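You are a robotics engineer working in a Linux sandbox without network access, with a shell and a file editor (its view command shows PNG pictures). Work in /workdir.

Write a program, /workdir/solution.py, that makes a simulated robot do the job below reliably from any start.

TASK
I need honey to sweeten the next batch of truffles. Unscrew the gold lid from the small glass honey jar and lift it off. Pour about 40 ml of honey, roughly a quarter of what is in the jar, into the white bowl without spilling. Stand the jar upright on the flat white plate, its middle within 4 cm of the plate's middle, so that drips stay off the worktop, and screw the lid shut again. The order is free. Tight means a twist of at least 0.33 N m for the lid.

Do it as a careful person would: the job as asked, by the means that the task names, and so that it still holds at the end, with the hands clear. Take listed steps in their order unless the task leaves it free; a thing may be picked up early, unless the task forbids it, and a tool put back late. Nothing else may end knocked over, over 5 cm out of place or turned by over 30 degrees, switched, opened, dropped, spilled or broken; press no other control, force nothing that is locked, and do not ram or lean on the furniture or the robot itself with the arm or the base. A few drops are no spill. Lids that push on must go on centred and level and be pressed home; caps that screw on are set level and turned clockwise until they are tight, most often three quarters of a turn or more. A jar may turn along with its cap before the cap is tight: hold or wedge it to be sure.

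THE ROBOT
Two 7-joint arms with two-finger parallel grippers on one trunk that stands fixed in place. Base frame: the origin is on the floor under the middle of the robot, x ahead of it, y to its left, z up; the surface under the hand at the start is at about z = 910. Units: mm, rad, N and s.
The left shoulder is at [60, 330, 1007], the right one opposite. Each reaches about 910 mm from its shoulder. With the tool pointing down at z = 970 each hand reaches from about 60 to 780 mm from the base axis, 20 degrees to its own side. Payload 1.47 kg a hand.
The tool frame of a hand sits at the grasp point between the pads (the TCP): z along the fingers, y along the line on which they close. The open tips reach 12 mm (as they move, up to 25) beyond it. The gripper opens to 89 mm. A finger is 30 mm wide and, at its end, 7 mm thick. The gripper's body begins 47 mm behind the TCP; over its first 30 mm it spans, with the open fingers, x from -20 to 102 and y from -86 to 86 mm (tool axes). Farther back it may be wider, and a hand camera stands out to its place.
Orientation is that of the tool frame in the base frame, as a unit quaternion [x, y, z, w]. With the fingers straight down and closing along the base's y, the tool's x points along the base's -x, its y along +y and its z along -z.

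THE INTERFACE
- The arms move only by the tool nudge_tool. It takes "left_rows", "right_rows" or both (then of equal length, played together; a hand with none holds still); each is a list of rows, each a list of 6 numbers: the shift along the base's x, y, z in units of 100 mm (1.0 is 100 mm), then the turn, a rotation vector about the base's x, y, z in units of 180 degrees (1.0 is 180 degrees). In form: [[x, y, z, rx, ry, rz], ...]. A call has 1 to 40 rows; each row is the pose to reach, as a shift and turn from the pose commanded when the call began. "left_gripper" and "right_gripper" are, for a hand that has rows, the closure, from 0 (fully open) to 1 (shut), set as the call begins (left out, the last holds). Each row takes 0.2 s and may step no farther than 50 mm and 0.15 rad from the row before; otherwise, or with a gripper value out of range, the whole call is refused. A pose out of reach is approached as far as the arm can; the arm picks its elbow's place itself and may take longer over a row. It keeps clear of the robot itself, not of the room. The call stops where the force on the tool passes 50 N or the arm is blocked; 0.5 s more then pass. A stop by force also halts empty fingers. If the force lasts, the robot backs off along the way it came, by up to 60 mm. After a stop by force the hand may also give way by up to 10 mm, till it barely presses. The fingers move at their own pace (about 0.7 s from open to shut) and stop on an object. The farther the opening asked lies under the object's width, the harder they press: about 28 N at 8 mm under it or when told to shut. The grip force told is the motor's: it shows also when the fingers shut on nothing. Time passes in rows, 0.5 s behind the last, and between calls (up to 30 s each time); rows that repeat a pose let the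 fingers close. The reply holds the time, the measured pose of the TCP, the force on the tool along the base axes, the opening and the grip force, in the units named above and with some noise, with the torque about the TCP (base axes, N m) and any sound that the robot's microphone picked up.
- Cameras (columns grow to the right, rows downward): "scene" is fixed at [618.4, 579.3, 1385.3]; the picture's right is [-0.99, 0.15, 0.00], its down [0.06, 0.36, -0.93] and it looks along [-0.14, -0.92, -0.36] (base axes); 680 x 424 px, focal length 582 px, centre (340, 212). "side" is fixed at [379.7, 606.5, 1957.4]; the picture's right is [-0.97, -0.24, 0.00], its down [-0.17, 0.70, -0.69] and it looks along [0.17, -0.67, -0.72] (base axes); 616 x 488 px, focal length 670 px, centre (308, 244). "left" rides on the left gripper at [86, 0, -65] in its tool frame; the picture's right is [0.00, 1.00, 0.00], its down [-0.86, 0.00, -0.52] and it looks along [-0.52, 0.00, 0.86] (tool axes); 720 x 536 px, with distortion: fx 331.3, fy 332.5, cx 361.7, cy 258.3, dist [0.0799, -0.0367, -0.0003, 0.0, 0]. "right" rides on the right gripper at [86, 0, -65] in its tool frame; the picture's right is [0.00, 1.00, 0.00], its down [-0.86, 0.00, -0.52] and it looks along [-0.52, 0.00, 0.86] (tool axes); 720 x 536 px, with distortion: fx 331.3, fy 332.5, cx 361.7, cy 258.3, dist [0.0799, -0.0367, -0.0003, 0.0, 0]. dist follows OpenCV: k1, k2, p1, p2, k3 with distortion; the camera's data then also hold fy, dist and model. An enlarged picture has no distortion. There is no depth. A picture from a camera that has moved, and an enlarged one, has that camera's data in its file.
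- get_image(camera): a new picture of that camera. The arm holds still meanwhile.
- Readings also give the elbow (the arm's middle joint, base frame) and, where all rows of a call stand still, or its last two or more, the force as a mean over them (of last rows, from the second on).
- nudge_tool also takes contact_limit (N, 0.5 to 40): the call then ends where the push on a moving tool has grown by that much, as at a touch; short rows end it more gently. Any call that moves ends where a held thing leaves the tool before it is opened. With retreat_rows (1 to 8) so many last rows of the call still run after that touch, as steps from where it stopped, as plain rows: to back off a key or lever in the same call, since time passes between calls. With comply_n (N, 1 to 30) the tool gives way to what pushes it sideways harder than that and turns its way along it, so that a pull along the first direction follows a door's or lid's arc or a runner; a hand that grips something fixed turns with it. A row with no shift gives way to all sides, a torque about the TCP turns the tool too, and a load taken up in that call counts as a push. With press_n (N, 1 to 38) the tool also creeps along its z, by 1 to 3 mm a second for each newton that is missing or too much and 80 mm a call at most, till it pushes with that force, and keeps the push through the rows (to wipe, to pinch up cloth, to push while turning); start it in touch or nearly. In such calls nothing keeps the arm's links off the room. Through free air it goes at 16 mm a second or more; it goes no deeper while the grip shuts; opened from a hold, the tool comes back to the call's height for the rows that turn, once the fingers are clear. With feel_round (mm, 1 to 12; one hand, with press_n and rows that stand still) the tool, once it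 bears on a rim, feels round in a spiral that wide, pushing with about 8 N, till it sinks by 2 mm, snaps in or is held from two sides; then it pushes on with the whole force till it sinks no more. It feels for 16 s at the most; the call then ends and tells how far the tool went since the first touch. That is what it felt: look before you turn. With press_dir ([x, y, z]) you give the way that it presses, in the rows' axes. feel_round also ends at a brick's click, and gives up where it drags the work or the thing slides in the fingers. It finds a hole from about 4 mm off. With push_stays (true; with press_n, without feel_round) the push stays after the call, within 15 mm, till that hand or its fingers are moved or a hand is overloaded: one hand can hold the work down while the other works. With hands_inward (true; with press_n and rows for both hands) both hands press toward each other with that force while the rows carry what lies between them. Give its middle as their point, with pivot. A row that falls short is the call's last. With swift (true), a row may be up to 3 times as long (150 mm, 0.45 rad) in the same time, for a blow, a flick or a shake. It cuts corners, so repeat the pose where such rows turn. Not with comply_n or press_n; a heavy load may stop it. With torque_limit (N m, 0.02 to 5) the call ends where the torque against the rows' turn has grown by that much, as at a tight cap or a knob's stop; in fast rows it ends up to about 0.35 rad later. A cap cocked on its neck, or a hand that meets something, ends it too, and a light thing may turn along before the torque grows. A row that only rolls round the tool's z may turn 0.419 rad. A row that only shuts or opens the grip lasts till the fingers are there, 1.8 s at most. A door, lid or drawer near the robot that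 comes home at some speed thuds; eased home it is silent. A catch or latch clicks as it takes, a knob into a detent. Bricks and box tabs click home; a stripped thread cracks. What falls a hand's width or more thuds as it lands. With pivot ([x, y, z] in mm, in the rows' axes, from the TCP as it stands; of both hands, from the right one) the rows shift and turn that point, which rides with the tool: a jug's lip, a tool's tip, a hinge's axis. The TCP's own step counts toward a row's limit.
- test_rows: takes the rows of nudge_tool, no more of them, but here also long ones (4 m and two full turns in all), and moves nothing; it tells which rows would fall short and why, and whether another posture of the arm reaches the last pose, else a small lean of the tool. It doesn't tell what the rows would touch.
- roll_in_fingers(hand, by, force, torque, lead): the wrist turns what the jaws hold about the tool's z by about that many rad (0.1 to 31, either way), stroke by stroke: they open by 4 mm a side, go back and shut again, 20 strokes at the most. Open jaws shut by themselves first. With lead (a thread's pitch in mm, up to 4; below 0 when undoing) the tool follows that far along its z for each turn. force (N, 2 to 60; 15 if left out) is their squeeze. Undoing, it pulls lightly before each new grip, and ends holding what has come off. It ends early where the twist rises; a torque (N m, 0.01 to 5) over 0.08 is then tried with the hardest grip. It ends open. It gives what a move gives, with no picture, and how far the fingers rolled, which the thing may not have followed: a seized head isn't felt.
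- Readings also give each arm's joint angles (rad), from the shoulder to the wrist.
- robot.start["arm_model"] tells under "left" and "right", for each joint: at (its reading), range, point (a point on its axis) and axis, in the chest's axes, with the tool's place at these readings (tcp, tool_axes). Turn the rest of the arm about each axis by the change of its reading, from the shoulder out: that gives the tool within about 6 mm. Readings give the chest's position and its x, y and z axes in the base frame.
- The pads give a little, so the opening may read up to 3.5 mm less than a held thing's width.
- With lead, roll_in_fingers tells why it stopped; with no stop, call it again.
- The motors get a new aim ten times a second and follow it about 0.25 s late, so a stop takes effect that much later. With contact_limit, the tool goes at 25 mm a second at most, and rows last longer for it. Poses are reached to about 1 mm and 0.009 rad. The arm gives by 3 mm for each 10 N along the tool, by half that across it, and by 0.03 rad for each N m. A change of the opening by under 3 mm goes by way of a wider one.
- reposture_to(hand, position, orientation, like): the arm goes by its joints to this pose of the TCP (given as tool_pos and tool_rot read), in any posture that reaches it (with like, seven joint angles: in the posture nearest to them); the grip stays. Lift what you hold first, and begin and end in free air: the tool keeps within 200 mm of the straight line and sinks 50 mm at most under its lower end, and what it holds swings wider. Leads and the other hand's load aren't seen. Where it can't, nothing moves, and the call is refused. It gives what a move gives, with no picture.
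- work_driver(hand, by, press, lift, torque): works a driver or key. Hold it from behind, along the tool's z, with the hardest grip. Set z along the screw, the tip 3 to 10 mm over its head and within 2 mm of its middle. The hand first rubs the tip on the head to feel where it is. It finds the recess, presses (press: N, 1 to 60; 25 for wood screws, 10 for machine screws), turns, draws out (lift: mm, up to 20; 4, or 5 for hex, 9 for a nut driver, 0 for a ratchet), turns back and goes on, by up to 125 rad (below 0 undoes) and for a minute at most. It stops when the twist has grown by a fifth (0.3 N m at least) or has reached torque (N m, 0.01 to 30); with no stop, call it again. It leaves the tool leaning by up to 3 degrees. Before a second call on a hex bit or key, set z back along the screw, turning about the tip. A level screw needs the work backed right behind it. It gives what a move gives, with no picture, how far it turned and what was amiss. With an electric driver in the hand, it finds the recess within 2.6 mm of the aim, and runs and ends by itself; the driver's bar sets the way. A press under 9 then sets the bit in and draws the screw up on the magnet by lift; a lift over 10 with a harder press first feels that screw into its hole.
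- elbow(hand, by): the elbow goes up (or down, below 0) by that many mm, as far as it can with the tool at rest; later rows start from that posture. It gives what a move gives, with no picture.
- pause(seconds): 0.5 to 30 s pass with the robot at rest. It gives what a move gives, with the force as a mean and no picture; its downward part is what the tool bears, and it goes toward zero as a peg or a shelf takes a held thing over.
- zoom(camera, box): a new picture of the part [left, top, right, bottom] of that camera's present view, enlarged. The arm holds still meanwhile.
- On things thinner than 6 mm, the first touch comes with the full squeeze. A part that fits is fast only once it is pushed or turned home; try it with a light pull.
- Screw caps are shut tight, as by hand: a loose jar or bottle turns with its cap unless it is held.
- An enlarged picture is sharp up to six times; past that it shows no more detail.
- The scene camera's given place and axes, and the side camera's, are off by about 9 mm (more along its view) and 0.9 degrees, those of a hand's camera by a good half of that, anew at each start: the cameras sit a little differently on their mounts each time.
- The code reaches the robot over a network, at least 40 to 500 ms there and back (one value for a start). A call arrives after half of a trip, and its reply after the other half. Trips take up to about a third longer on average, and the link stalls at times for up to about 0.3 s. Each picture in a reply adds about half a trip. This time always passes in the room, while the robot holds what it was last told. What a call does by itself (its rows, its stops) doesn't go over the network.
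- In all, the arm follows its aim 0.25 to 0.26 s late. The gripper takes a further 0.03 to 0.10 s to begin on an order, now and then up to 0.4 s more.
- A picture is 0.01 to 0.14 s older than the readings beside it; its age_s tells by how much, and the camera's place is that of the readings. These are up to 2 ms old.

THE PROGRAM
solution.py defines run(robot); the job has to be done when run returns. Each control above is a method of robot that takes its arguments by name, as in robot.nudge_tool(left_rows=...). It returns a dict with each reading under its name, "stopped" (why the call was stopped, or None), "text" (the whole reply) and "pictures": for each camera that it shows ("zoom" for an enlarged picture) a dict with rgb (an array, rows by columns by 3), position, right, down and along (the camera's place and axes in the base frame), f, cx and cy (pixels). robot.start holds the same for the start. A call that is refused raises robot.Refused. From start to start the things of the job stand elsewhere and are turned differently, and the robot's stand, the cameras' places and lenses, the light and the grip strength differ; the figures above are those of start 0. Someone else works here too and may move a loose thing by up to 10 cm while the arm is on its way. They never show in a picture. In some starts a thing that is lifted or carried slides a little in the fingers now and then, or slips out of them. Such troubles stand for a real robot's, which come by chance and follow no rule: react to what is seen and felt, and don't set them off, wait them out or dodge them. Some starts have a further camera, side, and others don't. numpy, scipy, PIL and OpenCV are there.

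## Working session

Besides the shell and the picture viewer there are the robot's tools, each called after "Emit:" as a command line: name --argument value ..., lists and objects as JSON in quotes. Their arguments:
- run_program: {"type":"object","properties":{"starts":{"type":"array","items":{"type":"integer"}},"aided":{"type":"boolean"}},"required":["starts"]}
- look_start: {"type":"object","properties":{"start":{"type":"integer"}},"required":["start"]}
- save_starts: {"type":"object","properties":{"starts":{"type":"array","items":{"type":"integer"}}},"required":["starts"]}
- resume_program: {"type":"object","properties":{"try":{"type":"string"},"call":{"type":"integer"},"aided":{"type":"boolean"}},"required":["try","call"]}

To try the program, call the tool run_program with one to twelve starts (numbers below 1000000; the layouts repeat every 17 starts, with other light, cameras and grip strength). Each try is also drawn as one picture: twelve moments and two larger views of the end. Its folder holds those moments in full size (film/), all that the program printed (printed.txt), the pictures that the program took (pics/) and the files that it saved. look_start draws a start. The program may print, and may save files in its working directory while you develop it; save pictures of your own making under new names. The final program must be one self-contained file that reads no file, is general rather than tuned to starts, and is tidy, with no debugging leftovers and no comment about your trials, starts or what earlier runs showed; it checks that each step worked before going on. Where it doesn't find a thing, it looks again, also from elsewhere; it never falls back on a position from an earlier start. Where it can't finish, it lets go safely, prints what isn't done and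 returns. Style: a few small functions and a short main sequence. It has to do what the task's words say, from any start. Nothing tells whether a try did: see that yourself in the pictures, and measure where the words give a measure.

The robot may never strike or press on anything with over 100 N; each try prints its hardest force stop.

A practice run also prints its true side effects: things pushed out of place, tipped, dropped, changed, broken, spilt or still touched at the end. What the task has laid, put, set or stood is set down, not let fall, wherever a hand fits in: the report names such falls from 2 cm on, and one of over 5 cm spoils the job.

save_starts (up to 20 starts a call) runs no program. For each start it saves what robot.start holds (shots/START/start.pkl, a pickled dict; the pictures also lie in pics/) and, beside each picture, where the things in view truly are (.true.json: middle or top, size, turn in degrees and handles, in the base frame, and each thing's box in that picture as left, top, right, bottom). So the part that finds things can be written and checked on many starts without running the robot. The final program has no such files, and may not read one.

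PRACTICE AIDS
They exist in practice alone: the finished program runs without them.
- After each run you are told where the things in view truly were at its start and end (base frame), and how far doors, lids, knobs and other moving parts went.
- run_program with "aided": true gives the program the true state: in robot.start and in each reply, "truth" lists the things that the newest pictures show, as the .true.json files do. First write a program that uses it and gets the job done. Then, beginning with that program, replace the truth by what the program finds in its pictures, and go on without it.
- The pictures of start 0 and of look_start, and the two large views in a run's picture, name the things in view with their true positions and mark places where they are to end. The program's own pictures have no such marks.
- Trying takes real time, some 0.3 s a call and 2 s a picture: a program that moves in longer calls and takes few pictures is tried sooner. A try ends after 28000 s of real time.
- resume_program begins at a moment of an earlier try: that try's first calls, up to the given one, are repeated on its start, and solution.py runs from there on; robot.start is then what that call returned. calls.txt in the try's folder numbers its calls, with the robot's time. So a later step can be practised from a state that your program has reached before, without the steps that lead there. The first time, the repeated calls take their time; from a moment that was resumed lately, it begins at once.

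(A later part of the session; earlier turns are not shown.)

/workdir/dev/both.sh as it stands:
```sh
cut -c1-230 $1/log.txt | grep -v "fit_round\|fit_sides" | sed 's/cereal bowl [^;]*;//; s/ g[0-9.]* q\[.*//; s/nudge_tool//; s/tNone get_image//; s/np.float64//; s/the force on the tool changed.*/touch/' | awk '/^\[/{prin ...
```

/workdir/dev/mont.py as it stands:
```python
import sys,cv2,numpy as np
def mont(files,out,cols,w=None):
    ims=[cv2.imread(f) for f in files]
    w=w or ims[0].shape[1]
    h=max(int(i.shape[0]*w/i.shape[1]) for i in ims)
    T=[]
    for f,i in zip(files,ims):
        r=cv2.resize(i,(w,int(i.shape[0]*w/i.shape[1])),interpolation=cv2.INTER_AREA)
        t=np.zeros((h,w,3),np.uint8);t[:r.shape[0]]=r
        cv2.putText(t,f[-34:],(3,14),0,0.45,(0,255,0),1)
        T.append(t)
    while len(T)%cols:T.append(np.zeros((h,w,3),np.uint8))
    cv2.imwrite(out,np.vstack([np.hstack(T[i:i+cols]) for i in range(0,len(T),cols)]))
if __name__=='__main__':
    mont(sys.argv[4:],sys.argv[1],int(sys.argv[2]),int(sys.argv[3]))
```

```bash
cd /workdir; bash dev/both.sh runs/045_start120 8 50; grep "fit_round lid" runs/045_start120/log.txt | tail -5; python dev/mont.py /tmp/m1.png 3 420 $(ls runs/045_start120/v*.png | tail -9)
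```

```text
[8] t257.4  {'right_rows': 1} L p[520.9, -179.1, 1116.6] F[0.3, -0.1, -3.4] T[-0.02, -0.01, 0.01] w67.3 R p[519.7, -178.3, 1168.6] F[-0.2, -0.1, 0.2] T[-0.03, 0.01, -0.01] w58.2
[9] t258.3  {'right_rows': 1} L p[520.9, -179.2, 1116.6] F[-0.5, -0.2, -3.8] T[0.03, -0.02, -0.02] w67.3 R p[519.5, -178.5, 1169.5] F[0.6, 0.1, 0.2] T[-0.01, 0.03, -0.01] w58.2
[10] t260.2  {'right_rows': 13, 'contact_limit': 3} L p[520.4, -179.2, 1114.9] F[-2.4, -0.7, -3.9] T[-0.01, -0.01, -0.04] w67.3 R p[520.0, -178.3, 1162.1] F[0.2, -0.7, 0.9] T[0.01, -0.02, -0.01] w58.2 stopped in row 7 (right hand): touch
[11]  {'camera': 'right'} honey jar [520.0, -179.0, 1114.0] tilt 1 yaw 90.0;  lid [520.0, -179.0, 1170.0] tilt 1 yaw -177.0;
[12] t261.8  {'right_rows': 1, 'right_gripper': 0.12} L p[520.4, -179.3, 1114.8] F[0.04, -0.08, -3.36] T[0.01, 0.0, -0.01] w67.3 R p[518.9, -178.9, 1162.2] F[0.03, -0.02, 0.29] T[-0.01, 0.0, -0.01] w78.0
[13]  {'camera': 'right'} honey jar [520.0, -179.0, 1114.0] tilt 1 yaw 90.0;  lid [520.0, -178.0, 1161.0] tilt 1 yaw -176.0;
[14] t263.1  {'right_rows': 1} L p[520.3, -179.3, 1114.8] F[0.9, -0.8, -3.7] T[-0.03, -0.01, -0.04] w67.3 R p[520.3, -177.1, 1170.6] F[0.4, 0.8, -0.4] T[-0.01, 0.0, 0.01] w78.0
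[15] t264.8  {'right_rows': 1, 'right_gripper': 1} L p[520.9, -179.0, 1114.6] F[0.98, 0.04, -3.55] T[-0.01, 0.08, -0.01] w67.3 R p[520.2, -177.0, 1170.7] F[-1.05, -0.03, 0.49] T[0.0, 0.06, 0.0] w58.2
[16] t282.2  {'right_rows': 3, 'press_n': 4, 'feel_round': 5} L p[521.1, -177.7, 1114.0] F[0.02, 0.47, -7.41] T[-0.17, -0.09, 0.07] w67.3 R p[520.1, -175.2, 1169.9] F[0.02, -0.42, 3.92] T[0.0, -0.07, -0.07] w58.2 the right tool went since the first touch: [0.1
[17]  {'camera': 'right'} honey jar [521.0, -177.0, 1113.0] tilt 2 yaw 90.0;  lid [520.0, -176.0, 1160.0] tilt 2 yaw -175.0;
[18]  {'camera': 'left'} honey jar [521.0, -177.0, 1113.0] tilt 2 yaw 90.0;  lid [520.0, -176.0, 1160.0] tilt 2 yaw -175.0; # jar_mouth (array([ 520.6, -176. , 1172.1]), (-0.5531469740302527)) # seat_lid None
[19] t286.8  {'right_rows': 3, 'press_n': 4, 'push_stays': True} L p[521.2, -177.6, 1113.8] F[-2.24, 2.64, -7.46] T[-0.11, -0.06, 0.04] w67.3 R p[520.2, -175.1, 1169.6] F[2.33, -2.77, 3.9] T[0.01, -0.09, -0.03] w58.2
[20]  {'camera': 'right'} honey jar [521.0, -177.0, 1113.0] tilt 2 yaw 90.0;  lid [520.0, -176.0, 1160.0] tilt 2 yaw -175.0;
[21] t289.6  {'left_rows': 9} L p[521.4, -176.6, 1115.7] F[-4.5, 5.6, -5.9] T[-0.36, -0.3, -0.05] w67.3 R p[521.2, -177.2, 1169.5] F[4.9, -4.2, 2.6] T[0.1, 0.09, 0.0] w58.2
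[22]  {'camera': 'right'} honey jar [521.0, -177.0, 1113.0] tilt 1 yaw 90.0;  lid [521.0, -178.0, 1160.0] tilt 1 yaw -175.0;
[23] t293.1  {'right_rows': 12} L p[520.5, -179.1, 1115.2] F[-0.6, -0.5, -3.7] T[0.0, -0.02, 0.01] w67.3 R p[519.1, -176.5, 1235.6] F[-0.3, 0.6, 0.3] T[0.03, 0.03, -0.01] w58.8
[24] t294.0  {'right_rows': 1} L p[520.6, -179.0, 1115.1] F[-0.3, 0.1, -3.2] T[0.0, 0.0, 0.01] w67.3 R p[521.7, -180.2, 1237.8] F[0.2, -0.1, 0.4] T[0.01, 0.01, -0.04] w58.8 # FIXTURE done
[25] t298.7  {'right_rows': 20} L p[520.7, -179.0, 1115.1] F[0.2, 0.7, -3.5] T[0.01, 0.0, 0.03] w67.3 R p[519.0, -180.1, 1239.8] F[-0.1, -0.6, 0.4] T[0.04, -0.02, -0.04] w58.8
[26] t300.1  {'left_rows': 4} L p[519.7, -180.2, 1114.1] F[0.1, 1.4, -2.4] T[-0.06, -0.02, -0.02] w67.3 R p[518.7, -180.0, 1240.1] F[0.8, 0.6, 1.0] T[-0.04, 0.0, 0.0] w58.8
[27]  {'camera': 'left'} honey jar [520.0, -181.0, 1105.0] tilt 24 yaw 89.0;  lid [512.0, -179.0, 1229.0] tilt 1 yaw 50.0; # jar_mouth (array([ 513.6, -157.8, 1160.6]), (-22.422572648496967))
[28] t304.4  {'left_rows': 3} L p[519.0, -180.0, 1113.7] F[-0.2, -0.6, -2.5] T[-0.02, 0.0, 0.01] w67.3 R p[518.9, -180.1, 1240.0] F[-0.6, -0.2, -0.4] T[0.01, -0.03, 0.02] w58.8 # present_jar [ 517.9 -176.5 1165.5]
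[29] t309.0  {'right_rows': 20} L p[519.1, -180.2, 1113.8] F[-0.1, 1.2, -4.1] T[0.0, 0.0, 0.01] w67.3 R p[520.1, -179.9, 1239.9] F[0.3, 0.5, -0.7] T[0.01, -0.02, -0.01] w58.8
[30]  {'camera': 'right'} honey jar [518.0, -178.0, 1105.0] tilt 2 yaw 91.0;  lid [527.0, -178.0, 1230.0] tilt 0 yaw -109.0;
[31] t312.5  {'right_rows': 12} L p[519.0, -180.2, 1113.9] F[0.0, 0.4, -3.6] T[0.02, 0.0, 0.02] w67.3 R p[510.1, -177.7, 1190.9] F[-0.4, -0.3, -0.1] T[0.0, 0.04, 0.0] w58.8
[32]  {'camera': 'right'} honey jar [518.0, -178.0, 1105.0] tilt 2 yaw 91.0;  lid [513.0, -184.0, 1179.0] tilt 0 yaw 161.0;
[33] t314.0  {'right_rows': 1} L p[519.1, -180.2, 1113.8] F[0.3, 0.1, -3.4] T[0.03, 0.01, 0.02] w67.3 R p[514.5, -169.6, 1178.9] F[-0.2, 0.2, 0.3] T[0.0, -0.02, -0.02] w58.8
[34] t316.1  {'right_rows': 13, 'contact_limit': 3} L p[519.5, -180.3, 1112.2] F[-0.8, 1.9, -4.5] T[-0.01, -0.01, 0.02] w67.3 R p[514.4, -170.0, 1169.8] F[-0.2, -0.3, 0.6] T[-0.03, -0.05, -0.01] w58.8 stopped in row 7 (right hand): touch
[35]  {'camera': 'right'} honey jar [519.0, -178.0, 1103.0] tilt 2 yaw 91.0;  lid [516.0, -177.0, 1159.0] tilt 0 yaw 161.0;
[36]  {'camera': 'left'} honey jar [519.0, -178.0, 1103.0] tilt 2 yaw 91.0;  lid [516.0, -177.0, 1159.0] tilt 0 yaw 161.0; # jar_mouth (array([ 517.4, -189.4, 1163.4]), 3.0)
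[37] t324.2  {'right_rows': 3, 'press_n': 4, 'feel_round': 5} L p[519.8, -180.9, 1110.7] F[0.03, 0.28, -6.01] T[0.04, 0.07, -0.01] w67.3 R p[517.0, -169.9, 1160.6] F[-0.03, -0.16, 2.7] T[-0.12, -0.06, -0.04] w58.8 the right tool went since the first touch: [2.
[38]  {'camera': 'right'} honey jar [519.0, -178.0, 1102.0] tilt 1 yaw 91.0;  lid [519.0, -177.0, 1149.0] tilt 1 yaw 161.0;
[39]  {'camera': 'left'} honey jar [519.0, -178.0, 1101.0] tilt 1 yaw 91.0;  lid [519.0, -177.0, 1149.0] tilt 1 yaw 161.0; # jar_mouth (array([ 517.7, -185.7, 1161.5]), 3.0) # seat_lid None
[40] t328.8  {'right_rows': 3, 'press_n': 4, 'push_stays': True} L p[519.6, -180.6, 1108.3] F[0.3, 0.47, -5.88] T[-0.02, 0.01, 0.01] w67.3 R p[517.1, -170.1, 1158.2] F[-0.29, -0.22, 2.78] T[0.01, 0.03, -0.01] w58.8
[41] t332.2  {'left_rows': 14} L p[519.6, -185.1, 1109.4] F[6.4, -10.6, -7.0] T[0.43, 0.46, -0.28] w67.3 R p[513.5, -161.5, 1154.3] F[-5.8, 10.8, 4.2] T[-0.02, -0.2, 0.12] w58.8
[42] t335.3  {'right_rows': 12} L p[519.9, -180.1, 1110.3] F[0.2, -0.1, -3.4] T[0.02, 0.02, -0.03] w67.3 R p[521.2, -188.9, 1237.3] F[0.2, -0.5, 0.2] T[-0.01, 0.04, -0.02] w59.1
[43] t336.1  {'right_rows': 1} L p[519.8, -180.2, 1110.2] F[-0.2, 0.0, -4.1] T[0.02, -0.02, 0.01] w67.3 R p[519.4, -180.7, 1240.1] F[0.0, 0.6, 0.1] T[0.01, 0.03, -0.01] w59.1
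[44] t340.7  {'right_rows': 20} L p[520.0, -180.0, 1110.2] F[1.3, 0.9, -3.4] T[0.01, 0.02, 0.03] w67.3 R p[520.8, -179.1, 1239.2] F[-0.1, 0.7, -0.6] T[0.0, 0.04, -0.01] w59.1
[45] t341.6  {'left_rows': 1} L p[519.0, -180.9, 1113.9] F[0.8, 0.3, -3.9] T[0.03, -0.01, 0.02] w67.3 R p[520.7, -179.1, 1239.5] F[0.4, -0.5, -0.3] T[-0.06, 0.03, -0.02] w59.1
[46]  {'camera': 'left'} honey jar [519.0, -180.0, 1105.0] tilt 17 yaw 89.0;  lid [526.0, -179.0, 1228.0] tilt 21 yaw 24.0; # jar_mouth (array([ 515.4, -164.3, 1162.3]), (-15.341566598803412))
[47] t345.5  {'left_rows': 2} L p[519.3, -180.5, 1113.6] F[-0.2, -0.3, -3.2] T[-0.02, -0.03, 0.03] w67.3 R p[520.8, -179.0, 1239.6] F[-0.1, 0.8, -0.1] T[-0.03, 0.02, 0.0] w59.1 # present_jar [ 519.3 -177.  1164.8]
[48]  {'camera': 'right'} honey jar [518.0, -178.0, 1105.0] tilt 2 yaw 90.0;  lid [526.0, -179.0, 1228.0] tilt 21 yaw 24.0; # seat_lid FAILURE the lid is not seen at the hand # STEP close_jar FAILED the lid is not seen at the hand
[49] t346.9  {'right_rows': 1} L p[519.4, -180.8, 1112.9] F[0.2, 0.1, -3.5] T[-0.01, 0.01, 0.04] w67.3 R p[519.7, -180.4, 1239.0] F[0.4, 0.1, -0.1] T[0.0, 0.06, -0.01] w59.1
[50] t348.0  {'left_rows': 2} L p[520.4, -179.2, 1114.4] F[-0.3, -0.7, -3.1] T[-0.01, 0.01, 0.01] w67.3 R p[519.6, -180.3, 1239.2] F[-0.2, -0.4, -0.3] T[0.0, 0.03, 0.02] w59.1
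   # fit_round lid [ 517.  -177.3 1166. ] match 0.85
   # fit_round lid [ 519.7 -177.1 1156.6] match 0.68
   # fit_round lid [ 541.7 -185.2 1223.7] match 0.11
   # fit_round lid [ 482.2 -201.4 1198.6] match 0.22
   # fit_round lid [ 491.5 -198.6 1211.1] match 0.22
```

View /tmp/m1.png

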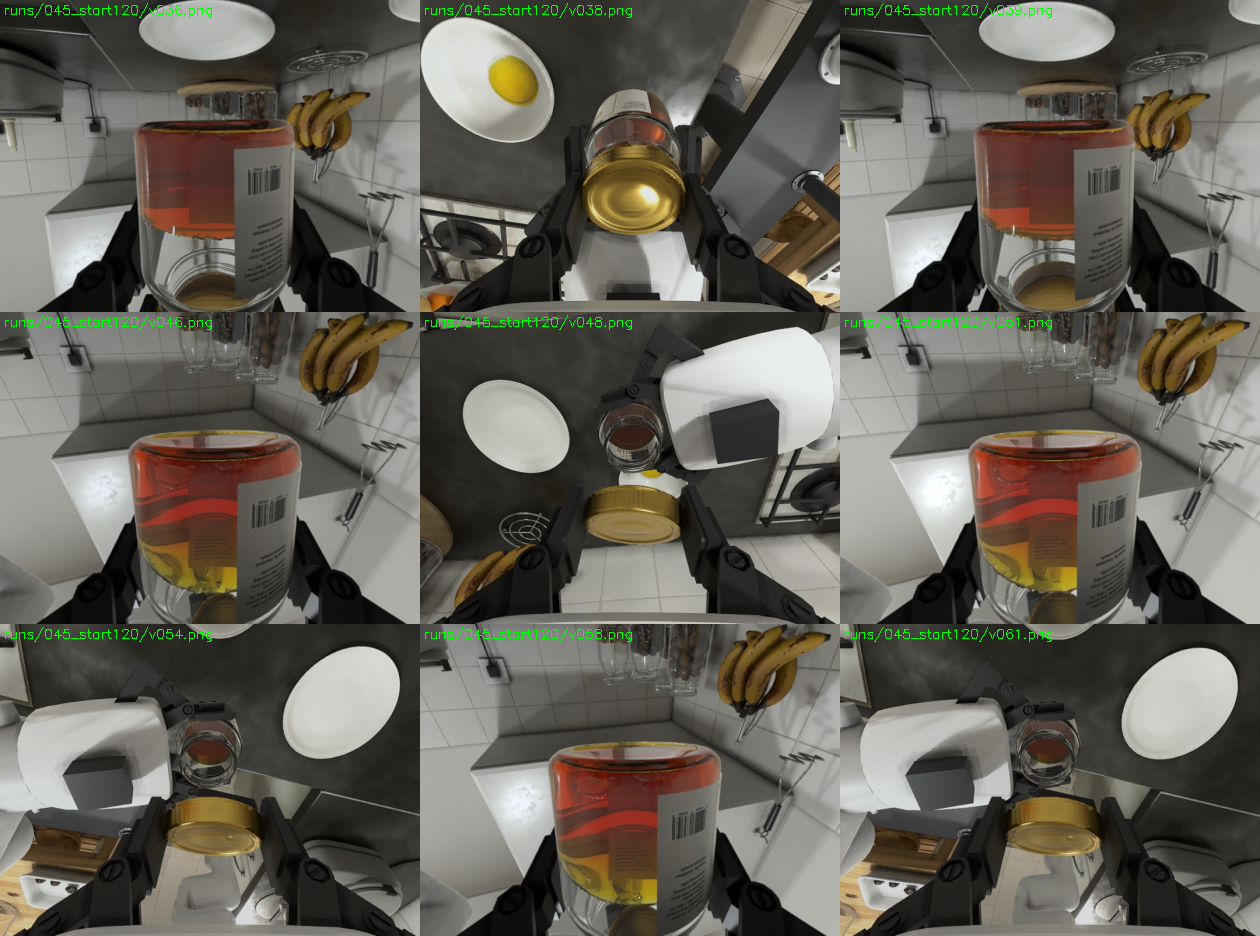

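```bash
cd /workdir && cp dev/main_v7.py solution.py && wc -l dev/main.py dev/main_v7.py dev/main_v8.py && sed -n 1,330p dev/main.py
```

```text
  853 dev/main.py
  730 dev/main_v7.py
  819 dev/main_v8.py
 2402 total
"""Pour honey from the jar into the bowl, screw the jar shut and stand it on the plate.

The right hand (the capper) lifts the jar by its lid and passes it to the left hand (the holder),
which holds it from the side while the lid is turned and tips it over the bowl. Things are found by
fitting their outlines to the hand cameras' pictures. Lengths are in mm, angles in degrees.
"""
import cv2
import numpy as np
from scipy.ndimage import binary_fill_holes, map_coordinates
from scipy.optimize import least_squares
from scipy.spatial.transform import Rotation

CAPPER, HOLDER = "right", "left"
SHOULDER = {"left": np.array([60.0, 330.0]), "right": np.array([60.0, -330.0])}
CAMERA = np.array([86.0, 0.0, -65.0])
CLEAR_RAY = np.array([-0.26, 0.0, 0.966])  # a line of sight that passes the fingers, in tool axes
UP = np.array([0.0, 0.0, 1.0])
STILL = [[0.0] * 6] * 3
TABLE = 910.0

ANGLES = np.linspace(0, 2 * np.pi, 72, endpoint=False)
NORMALS = np.c_[np.cos(ANGLES), np.sin(ANGLES)]
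CIRCLE = np.array([[np.cos(a), np.sin(a), 0] for a in np.linspace(0, 2 * np.pi, 180, endpoint=False)])
SHIFTS = np.mgrid[-24:25:3, -24:25:3, -24:25:3].reshape(3, -1).T
SPAN = np.linspace(-32, -8, 30)  # heights from the TCP at which the held jar is seen against the fingers
CELL = 3.0

# Round things: the height of the top, and circles (radius, depth under the top) that bound them.
LID = dict(name="lid", colour="gold", top=99, profile=[(28.5, 0), (29.7, 2), (29.7, 14)])
LOOSE_LID = dict(LID, top=14)
BOWL = dict(name="bowl", colour="white", top=68, profile=[(75.6, 1), (71.5, 18), (61.5, 38), (48, 53)])
PLATE = dict(name="plate", colour="white", top=20, profile=[(100.7, 1)])
# The honey in the jar's foot as the holder sees it, measured from the top of the lid that has just come off.
JAR = dict(name="jar", colour="amber", arc=NORMALS[:, 1] < 0.2,
           profile=[(27, 108), (29.6, 107.5), (31.8, 106), (33.2, 103.7), (33.7, 101), (33.7, 82)])
JAR_RADIUS, LID_MIDDLE, LID_TRAVEL = 35.0, 92.0, 9.0

WORK_HEIGHT, HOLD_DEPTH, CLEARANCE = 1171.0, 57.0, 25.0
HOLDER_WAIT = np.array([520.0, 150.0, 1150.0])
CUPBOARD = 540.0  # beyond this x, a wall cupboard may hang over the capper's side of the worktop
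NEARBY = np.array([(0, 0), (70, 0), (0, 80), (0, -80)])
SEARCH = [(560, -250), (560, -20), (500, -470), (720, -150), (400, -100), (380, -400), (680, 80)]

AMOUNT, TOLERANCE = 40.0, 6.0
NEWTONS_PER_ML = 1.42 * 9.81e-3
DRY_TILT, POUR_TILT, ML_PER_DEGREE = 55.0, 75.2, 6.5
TIGHT = 0.6
ATTEMPTS = 5


class Failure(Exception):
    pass


# Poses

def turn(axis, degrees):
    return Rotation.from_rotvec(np.radians(degrees) * axis).as_matrix()


def frame(azimuth, lean):
    """Fingers pointing down and leaning by so much toward the azimuth, with the camera ahead."""
    return Rotation.from_euler("ZYX", [azimuth, -lean, 180], degrees=True).as_matrix()


def side_frame(azimuth):
    """Fingers level, with the camera underneath."""
    return frame(azimuth, 90) @ turn(UP, 180)


WORK_AZIMUTH = 15
UPRIGHT, SIDE = frame(WORK_AZIMUTH, 0), side_frame(WORK_AZIMUTH - 90)


def bearing(hand, point):
    """Azimuth and level distance of a point from the hand's shoulder."""
    d = np.asarray(point)[:2] - SHOULDER[hand]
    return np.degrees(np.arctan2(d[1], d[0])), np.linalg.norm(d)


def lean_for(point, margin=0):
    """The lean that the capper needs to reach the point and a margin beyond it."""
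    return float(np.clip((bearing(CAPPER, point)[1] + margin - 580) / 5, 0, 40))


def grip_point(top, rot):
    """Where the TCP goes to hold the lid with the fingertips just above the jar's shoulder."""
    return top + UP * (8 * np.hypot(*rot[:2, 2]) - 7) - 10 * rot[:, 2]


def carry_pose(spot, height, lean):
    rot = frame(bearing(CAPPER, spot)[0], lean)
    return grip_point(np.r_[spot[:2], height], rot), rot


def peek_pose(spot, lean):
    """A pose short of the spot, from which the capper's camera sees it past the hanging jar."""
    return carry_pose(spot[:2] - 140 * turn(UP, bearing(CAPPER, spot)[0])[:2, 0], WORK_HEIGHT, lean)


def view_pose(spot, rot=None):
    if rot is None:
        azimuth, distance = bearing(CAPPER, spot)
        rot = frame(azimuth, np.interp(distance, [300, 700], [0, 40]))
    return np.r_[spot[:2], TABLE + 15] - rot @ (340 * CLEAR_RAY + CAMERA), rot


def watch_pose(x, y):
    """The capper's view of the bowl from beside the holder's way, with the wrist under the cupboard."""
    return view_pose((x, y), frame(72, np.interp(x, [CUPBOARD, CUPBOARD + 100], [42, 55])))


def pour_pose(bowl, tilt):
    """The holder's pose with the tilted jar's lip over the middle of the bowl."""
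    azimuth, distance = bearing(HOLDER, bowl)
    rot = side_frame(azimuth - np.interp(distance, [350, 600, 880], [55, 40, 27])) @ turn(UP, -tilt)
    pos = bowl - rot @ [-54, 25, 0]
    pos[2] = np.interp(tilt, [0, 30, 60], [1120, 1105, 1080])
    return pos, rot


# Seeing

def colour_maps(rgb):
    """How gold, amber, white and light each pixel is, with the camera's colour cast taken out."""
    img = cv2.GaussianBlur(rgb.astype(np.float32), (0, 0), 0.7) + 1
    grey = img.mean(2)
    usable = (grey > np.median(grey)) & (img.max(2) < 250)
    img /= np.median(img[usable] / grey[usable][:, None], axis=0)
    yellow = (img[..., :2].min(2) - img[..., 2]) / (img.max(2) + 15)
    bridged = cv2.morphologyEx(yellow, cv2.MORPH_CLOSE, cv2.getStructuringElement(cv2.MORPH_ELLIPSE, (15, 15)))
    gold = np.where(rgb.max(2) > 245, bridged, yellow)
    gold = np.where(binary_fill_holes(gold > 0.25), np.maximum(gold, 0.3), gold).clip(0, 0.4)
    amber = ((img[..., 0] - img[..., 2]) / (img.max(2) + 15)).clip(0, 0.3)
    white = img.min(2) / 255
    return dict(gold=gold, amber=amber, white=white, light=np.log(img.max(2).clip(30, 90)) / 2,
                is_gold=np.clip(gold * 10 - 2, 0, 1), is_white=np.clip(white * 5 - 1.8, 0, 1))


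def make_view(picture, shift=0.0):
    view = {key: np.asarray(value) for key, value in picture.items()}
    return {**view, **colour_maps(view["rgb"]), "position": view["position"] + shift}


def project(view, points):
    d = points - view["position"]
    depth = np.maximum(d @ view["along"], 1.0)
    x, y = d @ view["right"] / depth, d @ view["down"] / depth
    r2 = np.minimum(x * x + y * y, 2.2)
    k = 1 + view["dist"][0] * r2 + view["dist"][1] * r2 ** 2
    return np.stack([view["cx"] + view["f"] * x * k, view["cy"] + view["fy"] * y * k], -1)


def sample(image, pixels, outside=np.nan):
    return map_coordinates(image, [pixels[..., 1], pixels[..., 0]], order=1, cval=outside)


def silhouette(view, thing, top):
    """The points of the thing that lie farthest out in the picture, one for each of NORMALS."""
    points = top + np.vstack([CIRCLE * radius - UP * depth for radius, depth in thing["profile"]])
    return points[np.argmax(project(view, points) @ NORMALS.T, axis=0)]


def edges(image, pixels, normals, reach):
    """The steepest fall of the image near each outline pixel, and whether it is a clear one."""
    steps = np.arange(-reach - 1, reach + 1.1, 0.25)
    values = sample(image, pixels[:, None] + steps[:, None] * normals[:, None])
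    drop = np.nan_to_num(values[:, :-8] - values[:, 8:])
    return pixels + steps[4:-4][drop.argmax(1), None] * normals, drop.max(1) > 0.07


def fit(image, outline, normals, slack):
    """The parameters that lay an outline on the image's edges, and the share of it that matches."""
    params = np.zeros(len(slack))
    for reach in (12, 6, 4):
        found, clear = edges(image, outline(params), normals, reach)
        if clear.sum() < 15:
            return params, 0.0
        result = least_squares(lambda p: np.r_[((outline(p) - found) * normals).sum(1)[clear], p / slack],
                               params, loss="cauchy", max_nfev=20)
        params = result.x
    return params, np.sum(np.abs(result.fun[:-len(slack)]) < 1.2) / len(normals)


def fit_round(view, thing, top, slack=(50, 50, 3)):
    """The top of a round, upright thing near the given place, and how well its outline matches."""
    arc = thing.get("arc", slice(None))
    shift, match = fit(view[thing["colour"]], lambda p: project(view, silhouette(view, thing, top + p)[arc]),
                       NORMALS[arc], slack)
    return top + shift, match


def fit_sides(view, middle, hinge):
    """Refine a point on the held jar's axis and its tilt about the hinge by its sides against the dark fingers."""
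    def outline(p):
        centre, axis = middle + np.r_[p[:2], 0], turn(hinge, p[2]) @ UP
        across = np.cross(axis, view["position"] - centre)
        angle = np.degrees(np.arcsin(min(1.0, JAR_RADIUS / np.linalg.norm(across))))
        across *= JAR_RADIUS / np.linalg.norm(across)
        sides = np.array([-turn(axis, angle) @ across, turn(axis, -angle) @ across])
        return project(view, centre + sides[:, None] + SPAN[:, None] * axis).reshape(-1, 2)

    normals = np.repeat([(0.95, 0.31), (-0.95, 0.31)], len(SPAN), axis=0)
    params, match = fit(view["light"], outline, normals, (10, 10, 10))
    return (middle + np.r_[params[:2], 0], params[2]) if match > 0.6 else (middle, 0.0)


def worktop(view, key, height, outside=0.0):
    """A grid of points at a height over the worktop, and what a colour map shows at them."""
    xs, ys = np.arange(200, 950, CELL), np.arange(-800, 350, CELL)
    grid = np.stack(np.broadcast_arrays(xs[:, None], ys, TABLE + height), -1)
    return grid, sample(view[key], project(view, grid), outside)


def candidates(view, thing):
    """The best places on the worktop for a disc of the thing's colour and size, with their scores."""
    grid, mask = worktop(view, "is_" + thing["colour"], thing["top"], 0.3)
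    radius = thing["profile"][0][0] / CELL
    size = int(radius) + 8
    gap = np.hypot(*np.mgrid[-size:size + 1, -size:size + 1]) - radius
    inner, outer = (gap > -7) & (gap < -1), (gap > 2) & (gap < 7)
    score = cv2.filter2D(mask, -1, inner / inner.sum() - outer / outer.sum())
    for _ in range(3):
        i, j = np.unravel_index(score.argmax(), score.shape)
        yield grid[i, j], score[i, j]
        cv2.circle(score, (int(j), int(i)), int(radius), 0, -1)


def locate(view, thing, need=0.5):
    """The top of a thing that stands on the worktop, or None."""
    best = None
    for guess, score in candidates(view, thing):
        top, match = fit_round(view, thing, guess)
        quality = score * match * np.exp(-((top[2] - guess[2]) / 30) ** 2)
        if quality > need:
            best, need = top, quality
    return best


def locate_fallen(view, need=0.55):
    """The middle of the lid of a jar that lies on its side and the azimuth toward its foot, or None."""
    grid, gold = worktop(view, "is_gold", JAR_RADIUS)
    honey = np.clip(worktop(view, "amber", JAR_RADIUS)[1] * 10 - 0.7, 0, 1) * (1 - gold)
    best = None
    for azimuth in range(0, 360, 5):
        along, across = np.tensordot(turn(UP, -azimuth)[:2, :2], np.mgrid[-30:31, -30:31] * CELL, 1)
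        gap = np.maximum(abs(along) - 7, abs(across) - 28)
        band, rim, body = gap < 0, (gap > 4) & (gap < 16), (abs(along - 50) < 35) & (abs(across) < 30)
        score = cv2.filter2D(gold, -1, band / band.sum() - rim / rim.sum())
        score *= np.minimum(4 * cv2.filter2D(honey, -1, body / body.sum()), 1)
        if score.max() > need:
            best, need = (grid.reshape(-1, 3)[score.argmax()], azimuth), score.max()
    return best


def check_place(view, thing, expected):
    top, match = fit_round(view, thing, expected)
    if match < 0.4 or np.linalg.norm(top - expected) > 12:
        raise Failure(f"the {thing['name']} is not where it was")


def fit_near(view, thing, expected):
    """Like fit_round, for a thing that may have slid farther from the expected place."""
    image, arc = view[thing["colour"]], thing.get("arc", True)
    pixels = project(view, silhouette(view, thing, expected) + SHIFTS[:, None])
    contrast = sample(image, pixels - 5 * NORMALS, 0) - sample(image, pixels + 5 * NORMALS, 0)
    top, match = fit_round(view, thing, expected + SHIFTS[(contrast * arc).sum(1).argmax()], (30, 30, 30))
    return top, match * (np.abs(top - expected).max() < 36)


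def track(view, thing, expected):
    top, match = fit_near(view, thing, expected)
    if match < 0.35:
        raise Failure(f"the {thing['name']} is not seen at the hand")
    return top


def turned(view, pivot, rot):
    """The same picture, as if camera and scene had been turned about the pivot."""
    axes = {key: rot @ view[key] for key in ("right", "down", "along")}
    return {**view, **axes, "position": pivot + rot @ (view["position"] - pivot)}


def first_sight(robot, thing):
    for hand in (CAPPER, HOLDER):
        top = locate(make_view(robot.start["pictures"][hand]), thing)
        if top is not None:
            return top
    return None


class Rig:
    """The robot, its newest readings and what is known of the job so far."""

    def __init__(self, robot):
        self.robot, self.state = robot, robot.start
        self.seen = {thing["name"]: first_sight(robot, thing) for thing in (LID, BOWL, PLATE)}
        self.camera_shift = {CAPPER: np.zeros(3), HOLDER: np.zeros(3)}
        self.work = None  # where the lid is while both hands work on the jar
        self.come_off = None  # the capper's orientation when the lid came off; None while the jar is shut
        self.full, self.pour_tilt = None, POUR_TILT

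    def do(self, control, **args):
        self.state = getattr(self.robot, control)(**args)
        return self.state

    def pose(self, hand):
        return (np.array(self.state[hand + "_tool_pos"]),
                Rotation.from_quat(self.state[hand + "_tool_rot"]).as_matrix())

    def steer(self, hand, pos, rot=None, step=35, swing=0.14, **options):
        """One straight move, turning the way that the wrist can. Gives the reason if it was stopped."""
        here, now = self.pose(hand)
        shift = pos - here
        twist = np.zeros(3) if rot is None else Rotation.from_matrix(rot @ now.T).as_rotvec()
        if np.linalg.norm(twist) > 2.5 and abs(self.state[hand + "_joint angles"][6] + twist @ now[:, 2]) > 3:
            twist *= 1 - 2 * np.pi / np.linalg.norm(twist)
        count = int(max(np.linalg.norm(shift) / step, np.linalg.norm(twist) / swing)) + 1
        rows = np.outer(np.arange(1, min(count, 40) + 1) / count, np.r_[shift / 100, twist / np.pi])
        return self.do("nudge_tool", **{hand + "_rows": rows.tolist()}, **options)["stopped"]

    def move(self, hand, pos, rot, within=4.0, **options):
        """A move through free air that has to arrive."""
        for _ in range(4):
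            stopped = self.steer(hand, pos, rot, **options)
            if stopped:
                raise Failure(f"the {hand} hand was stopped: {stopped}")
            here, now = self.pose(hand)
            miss = np.linalg.norm(here - pos) + 4 * (np.linalg.norm(now - rot) > 0.04)
            if miss < within:
```

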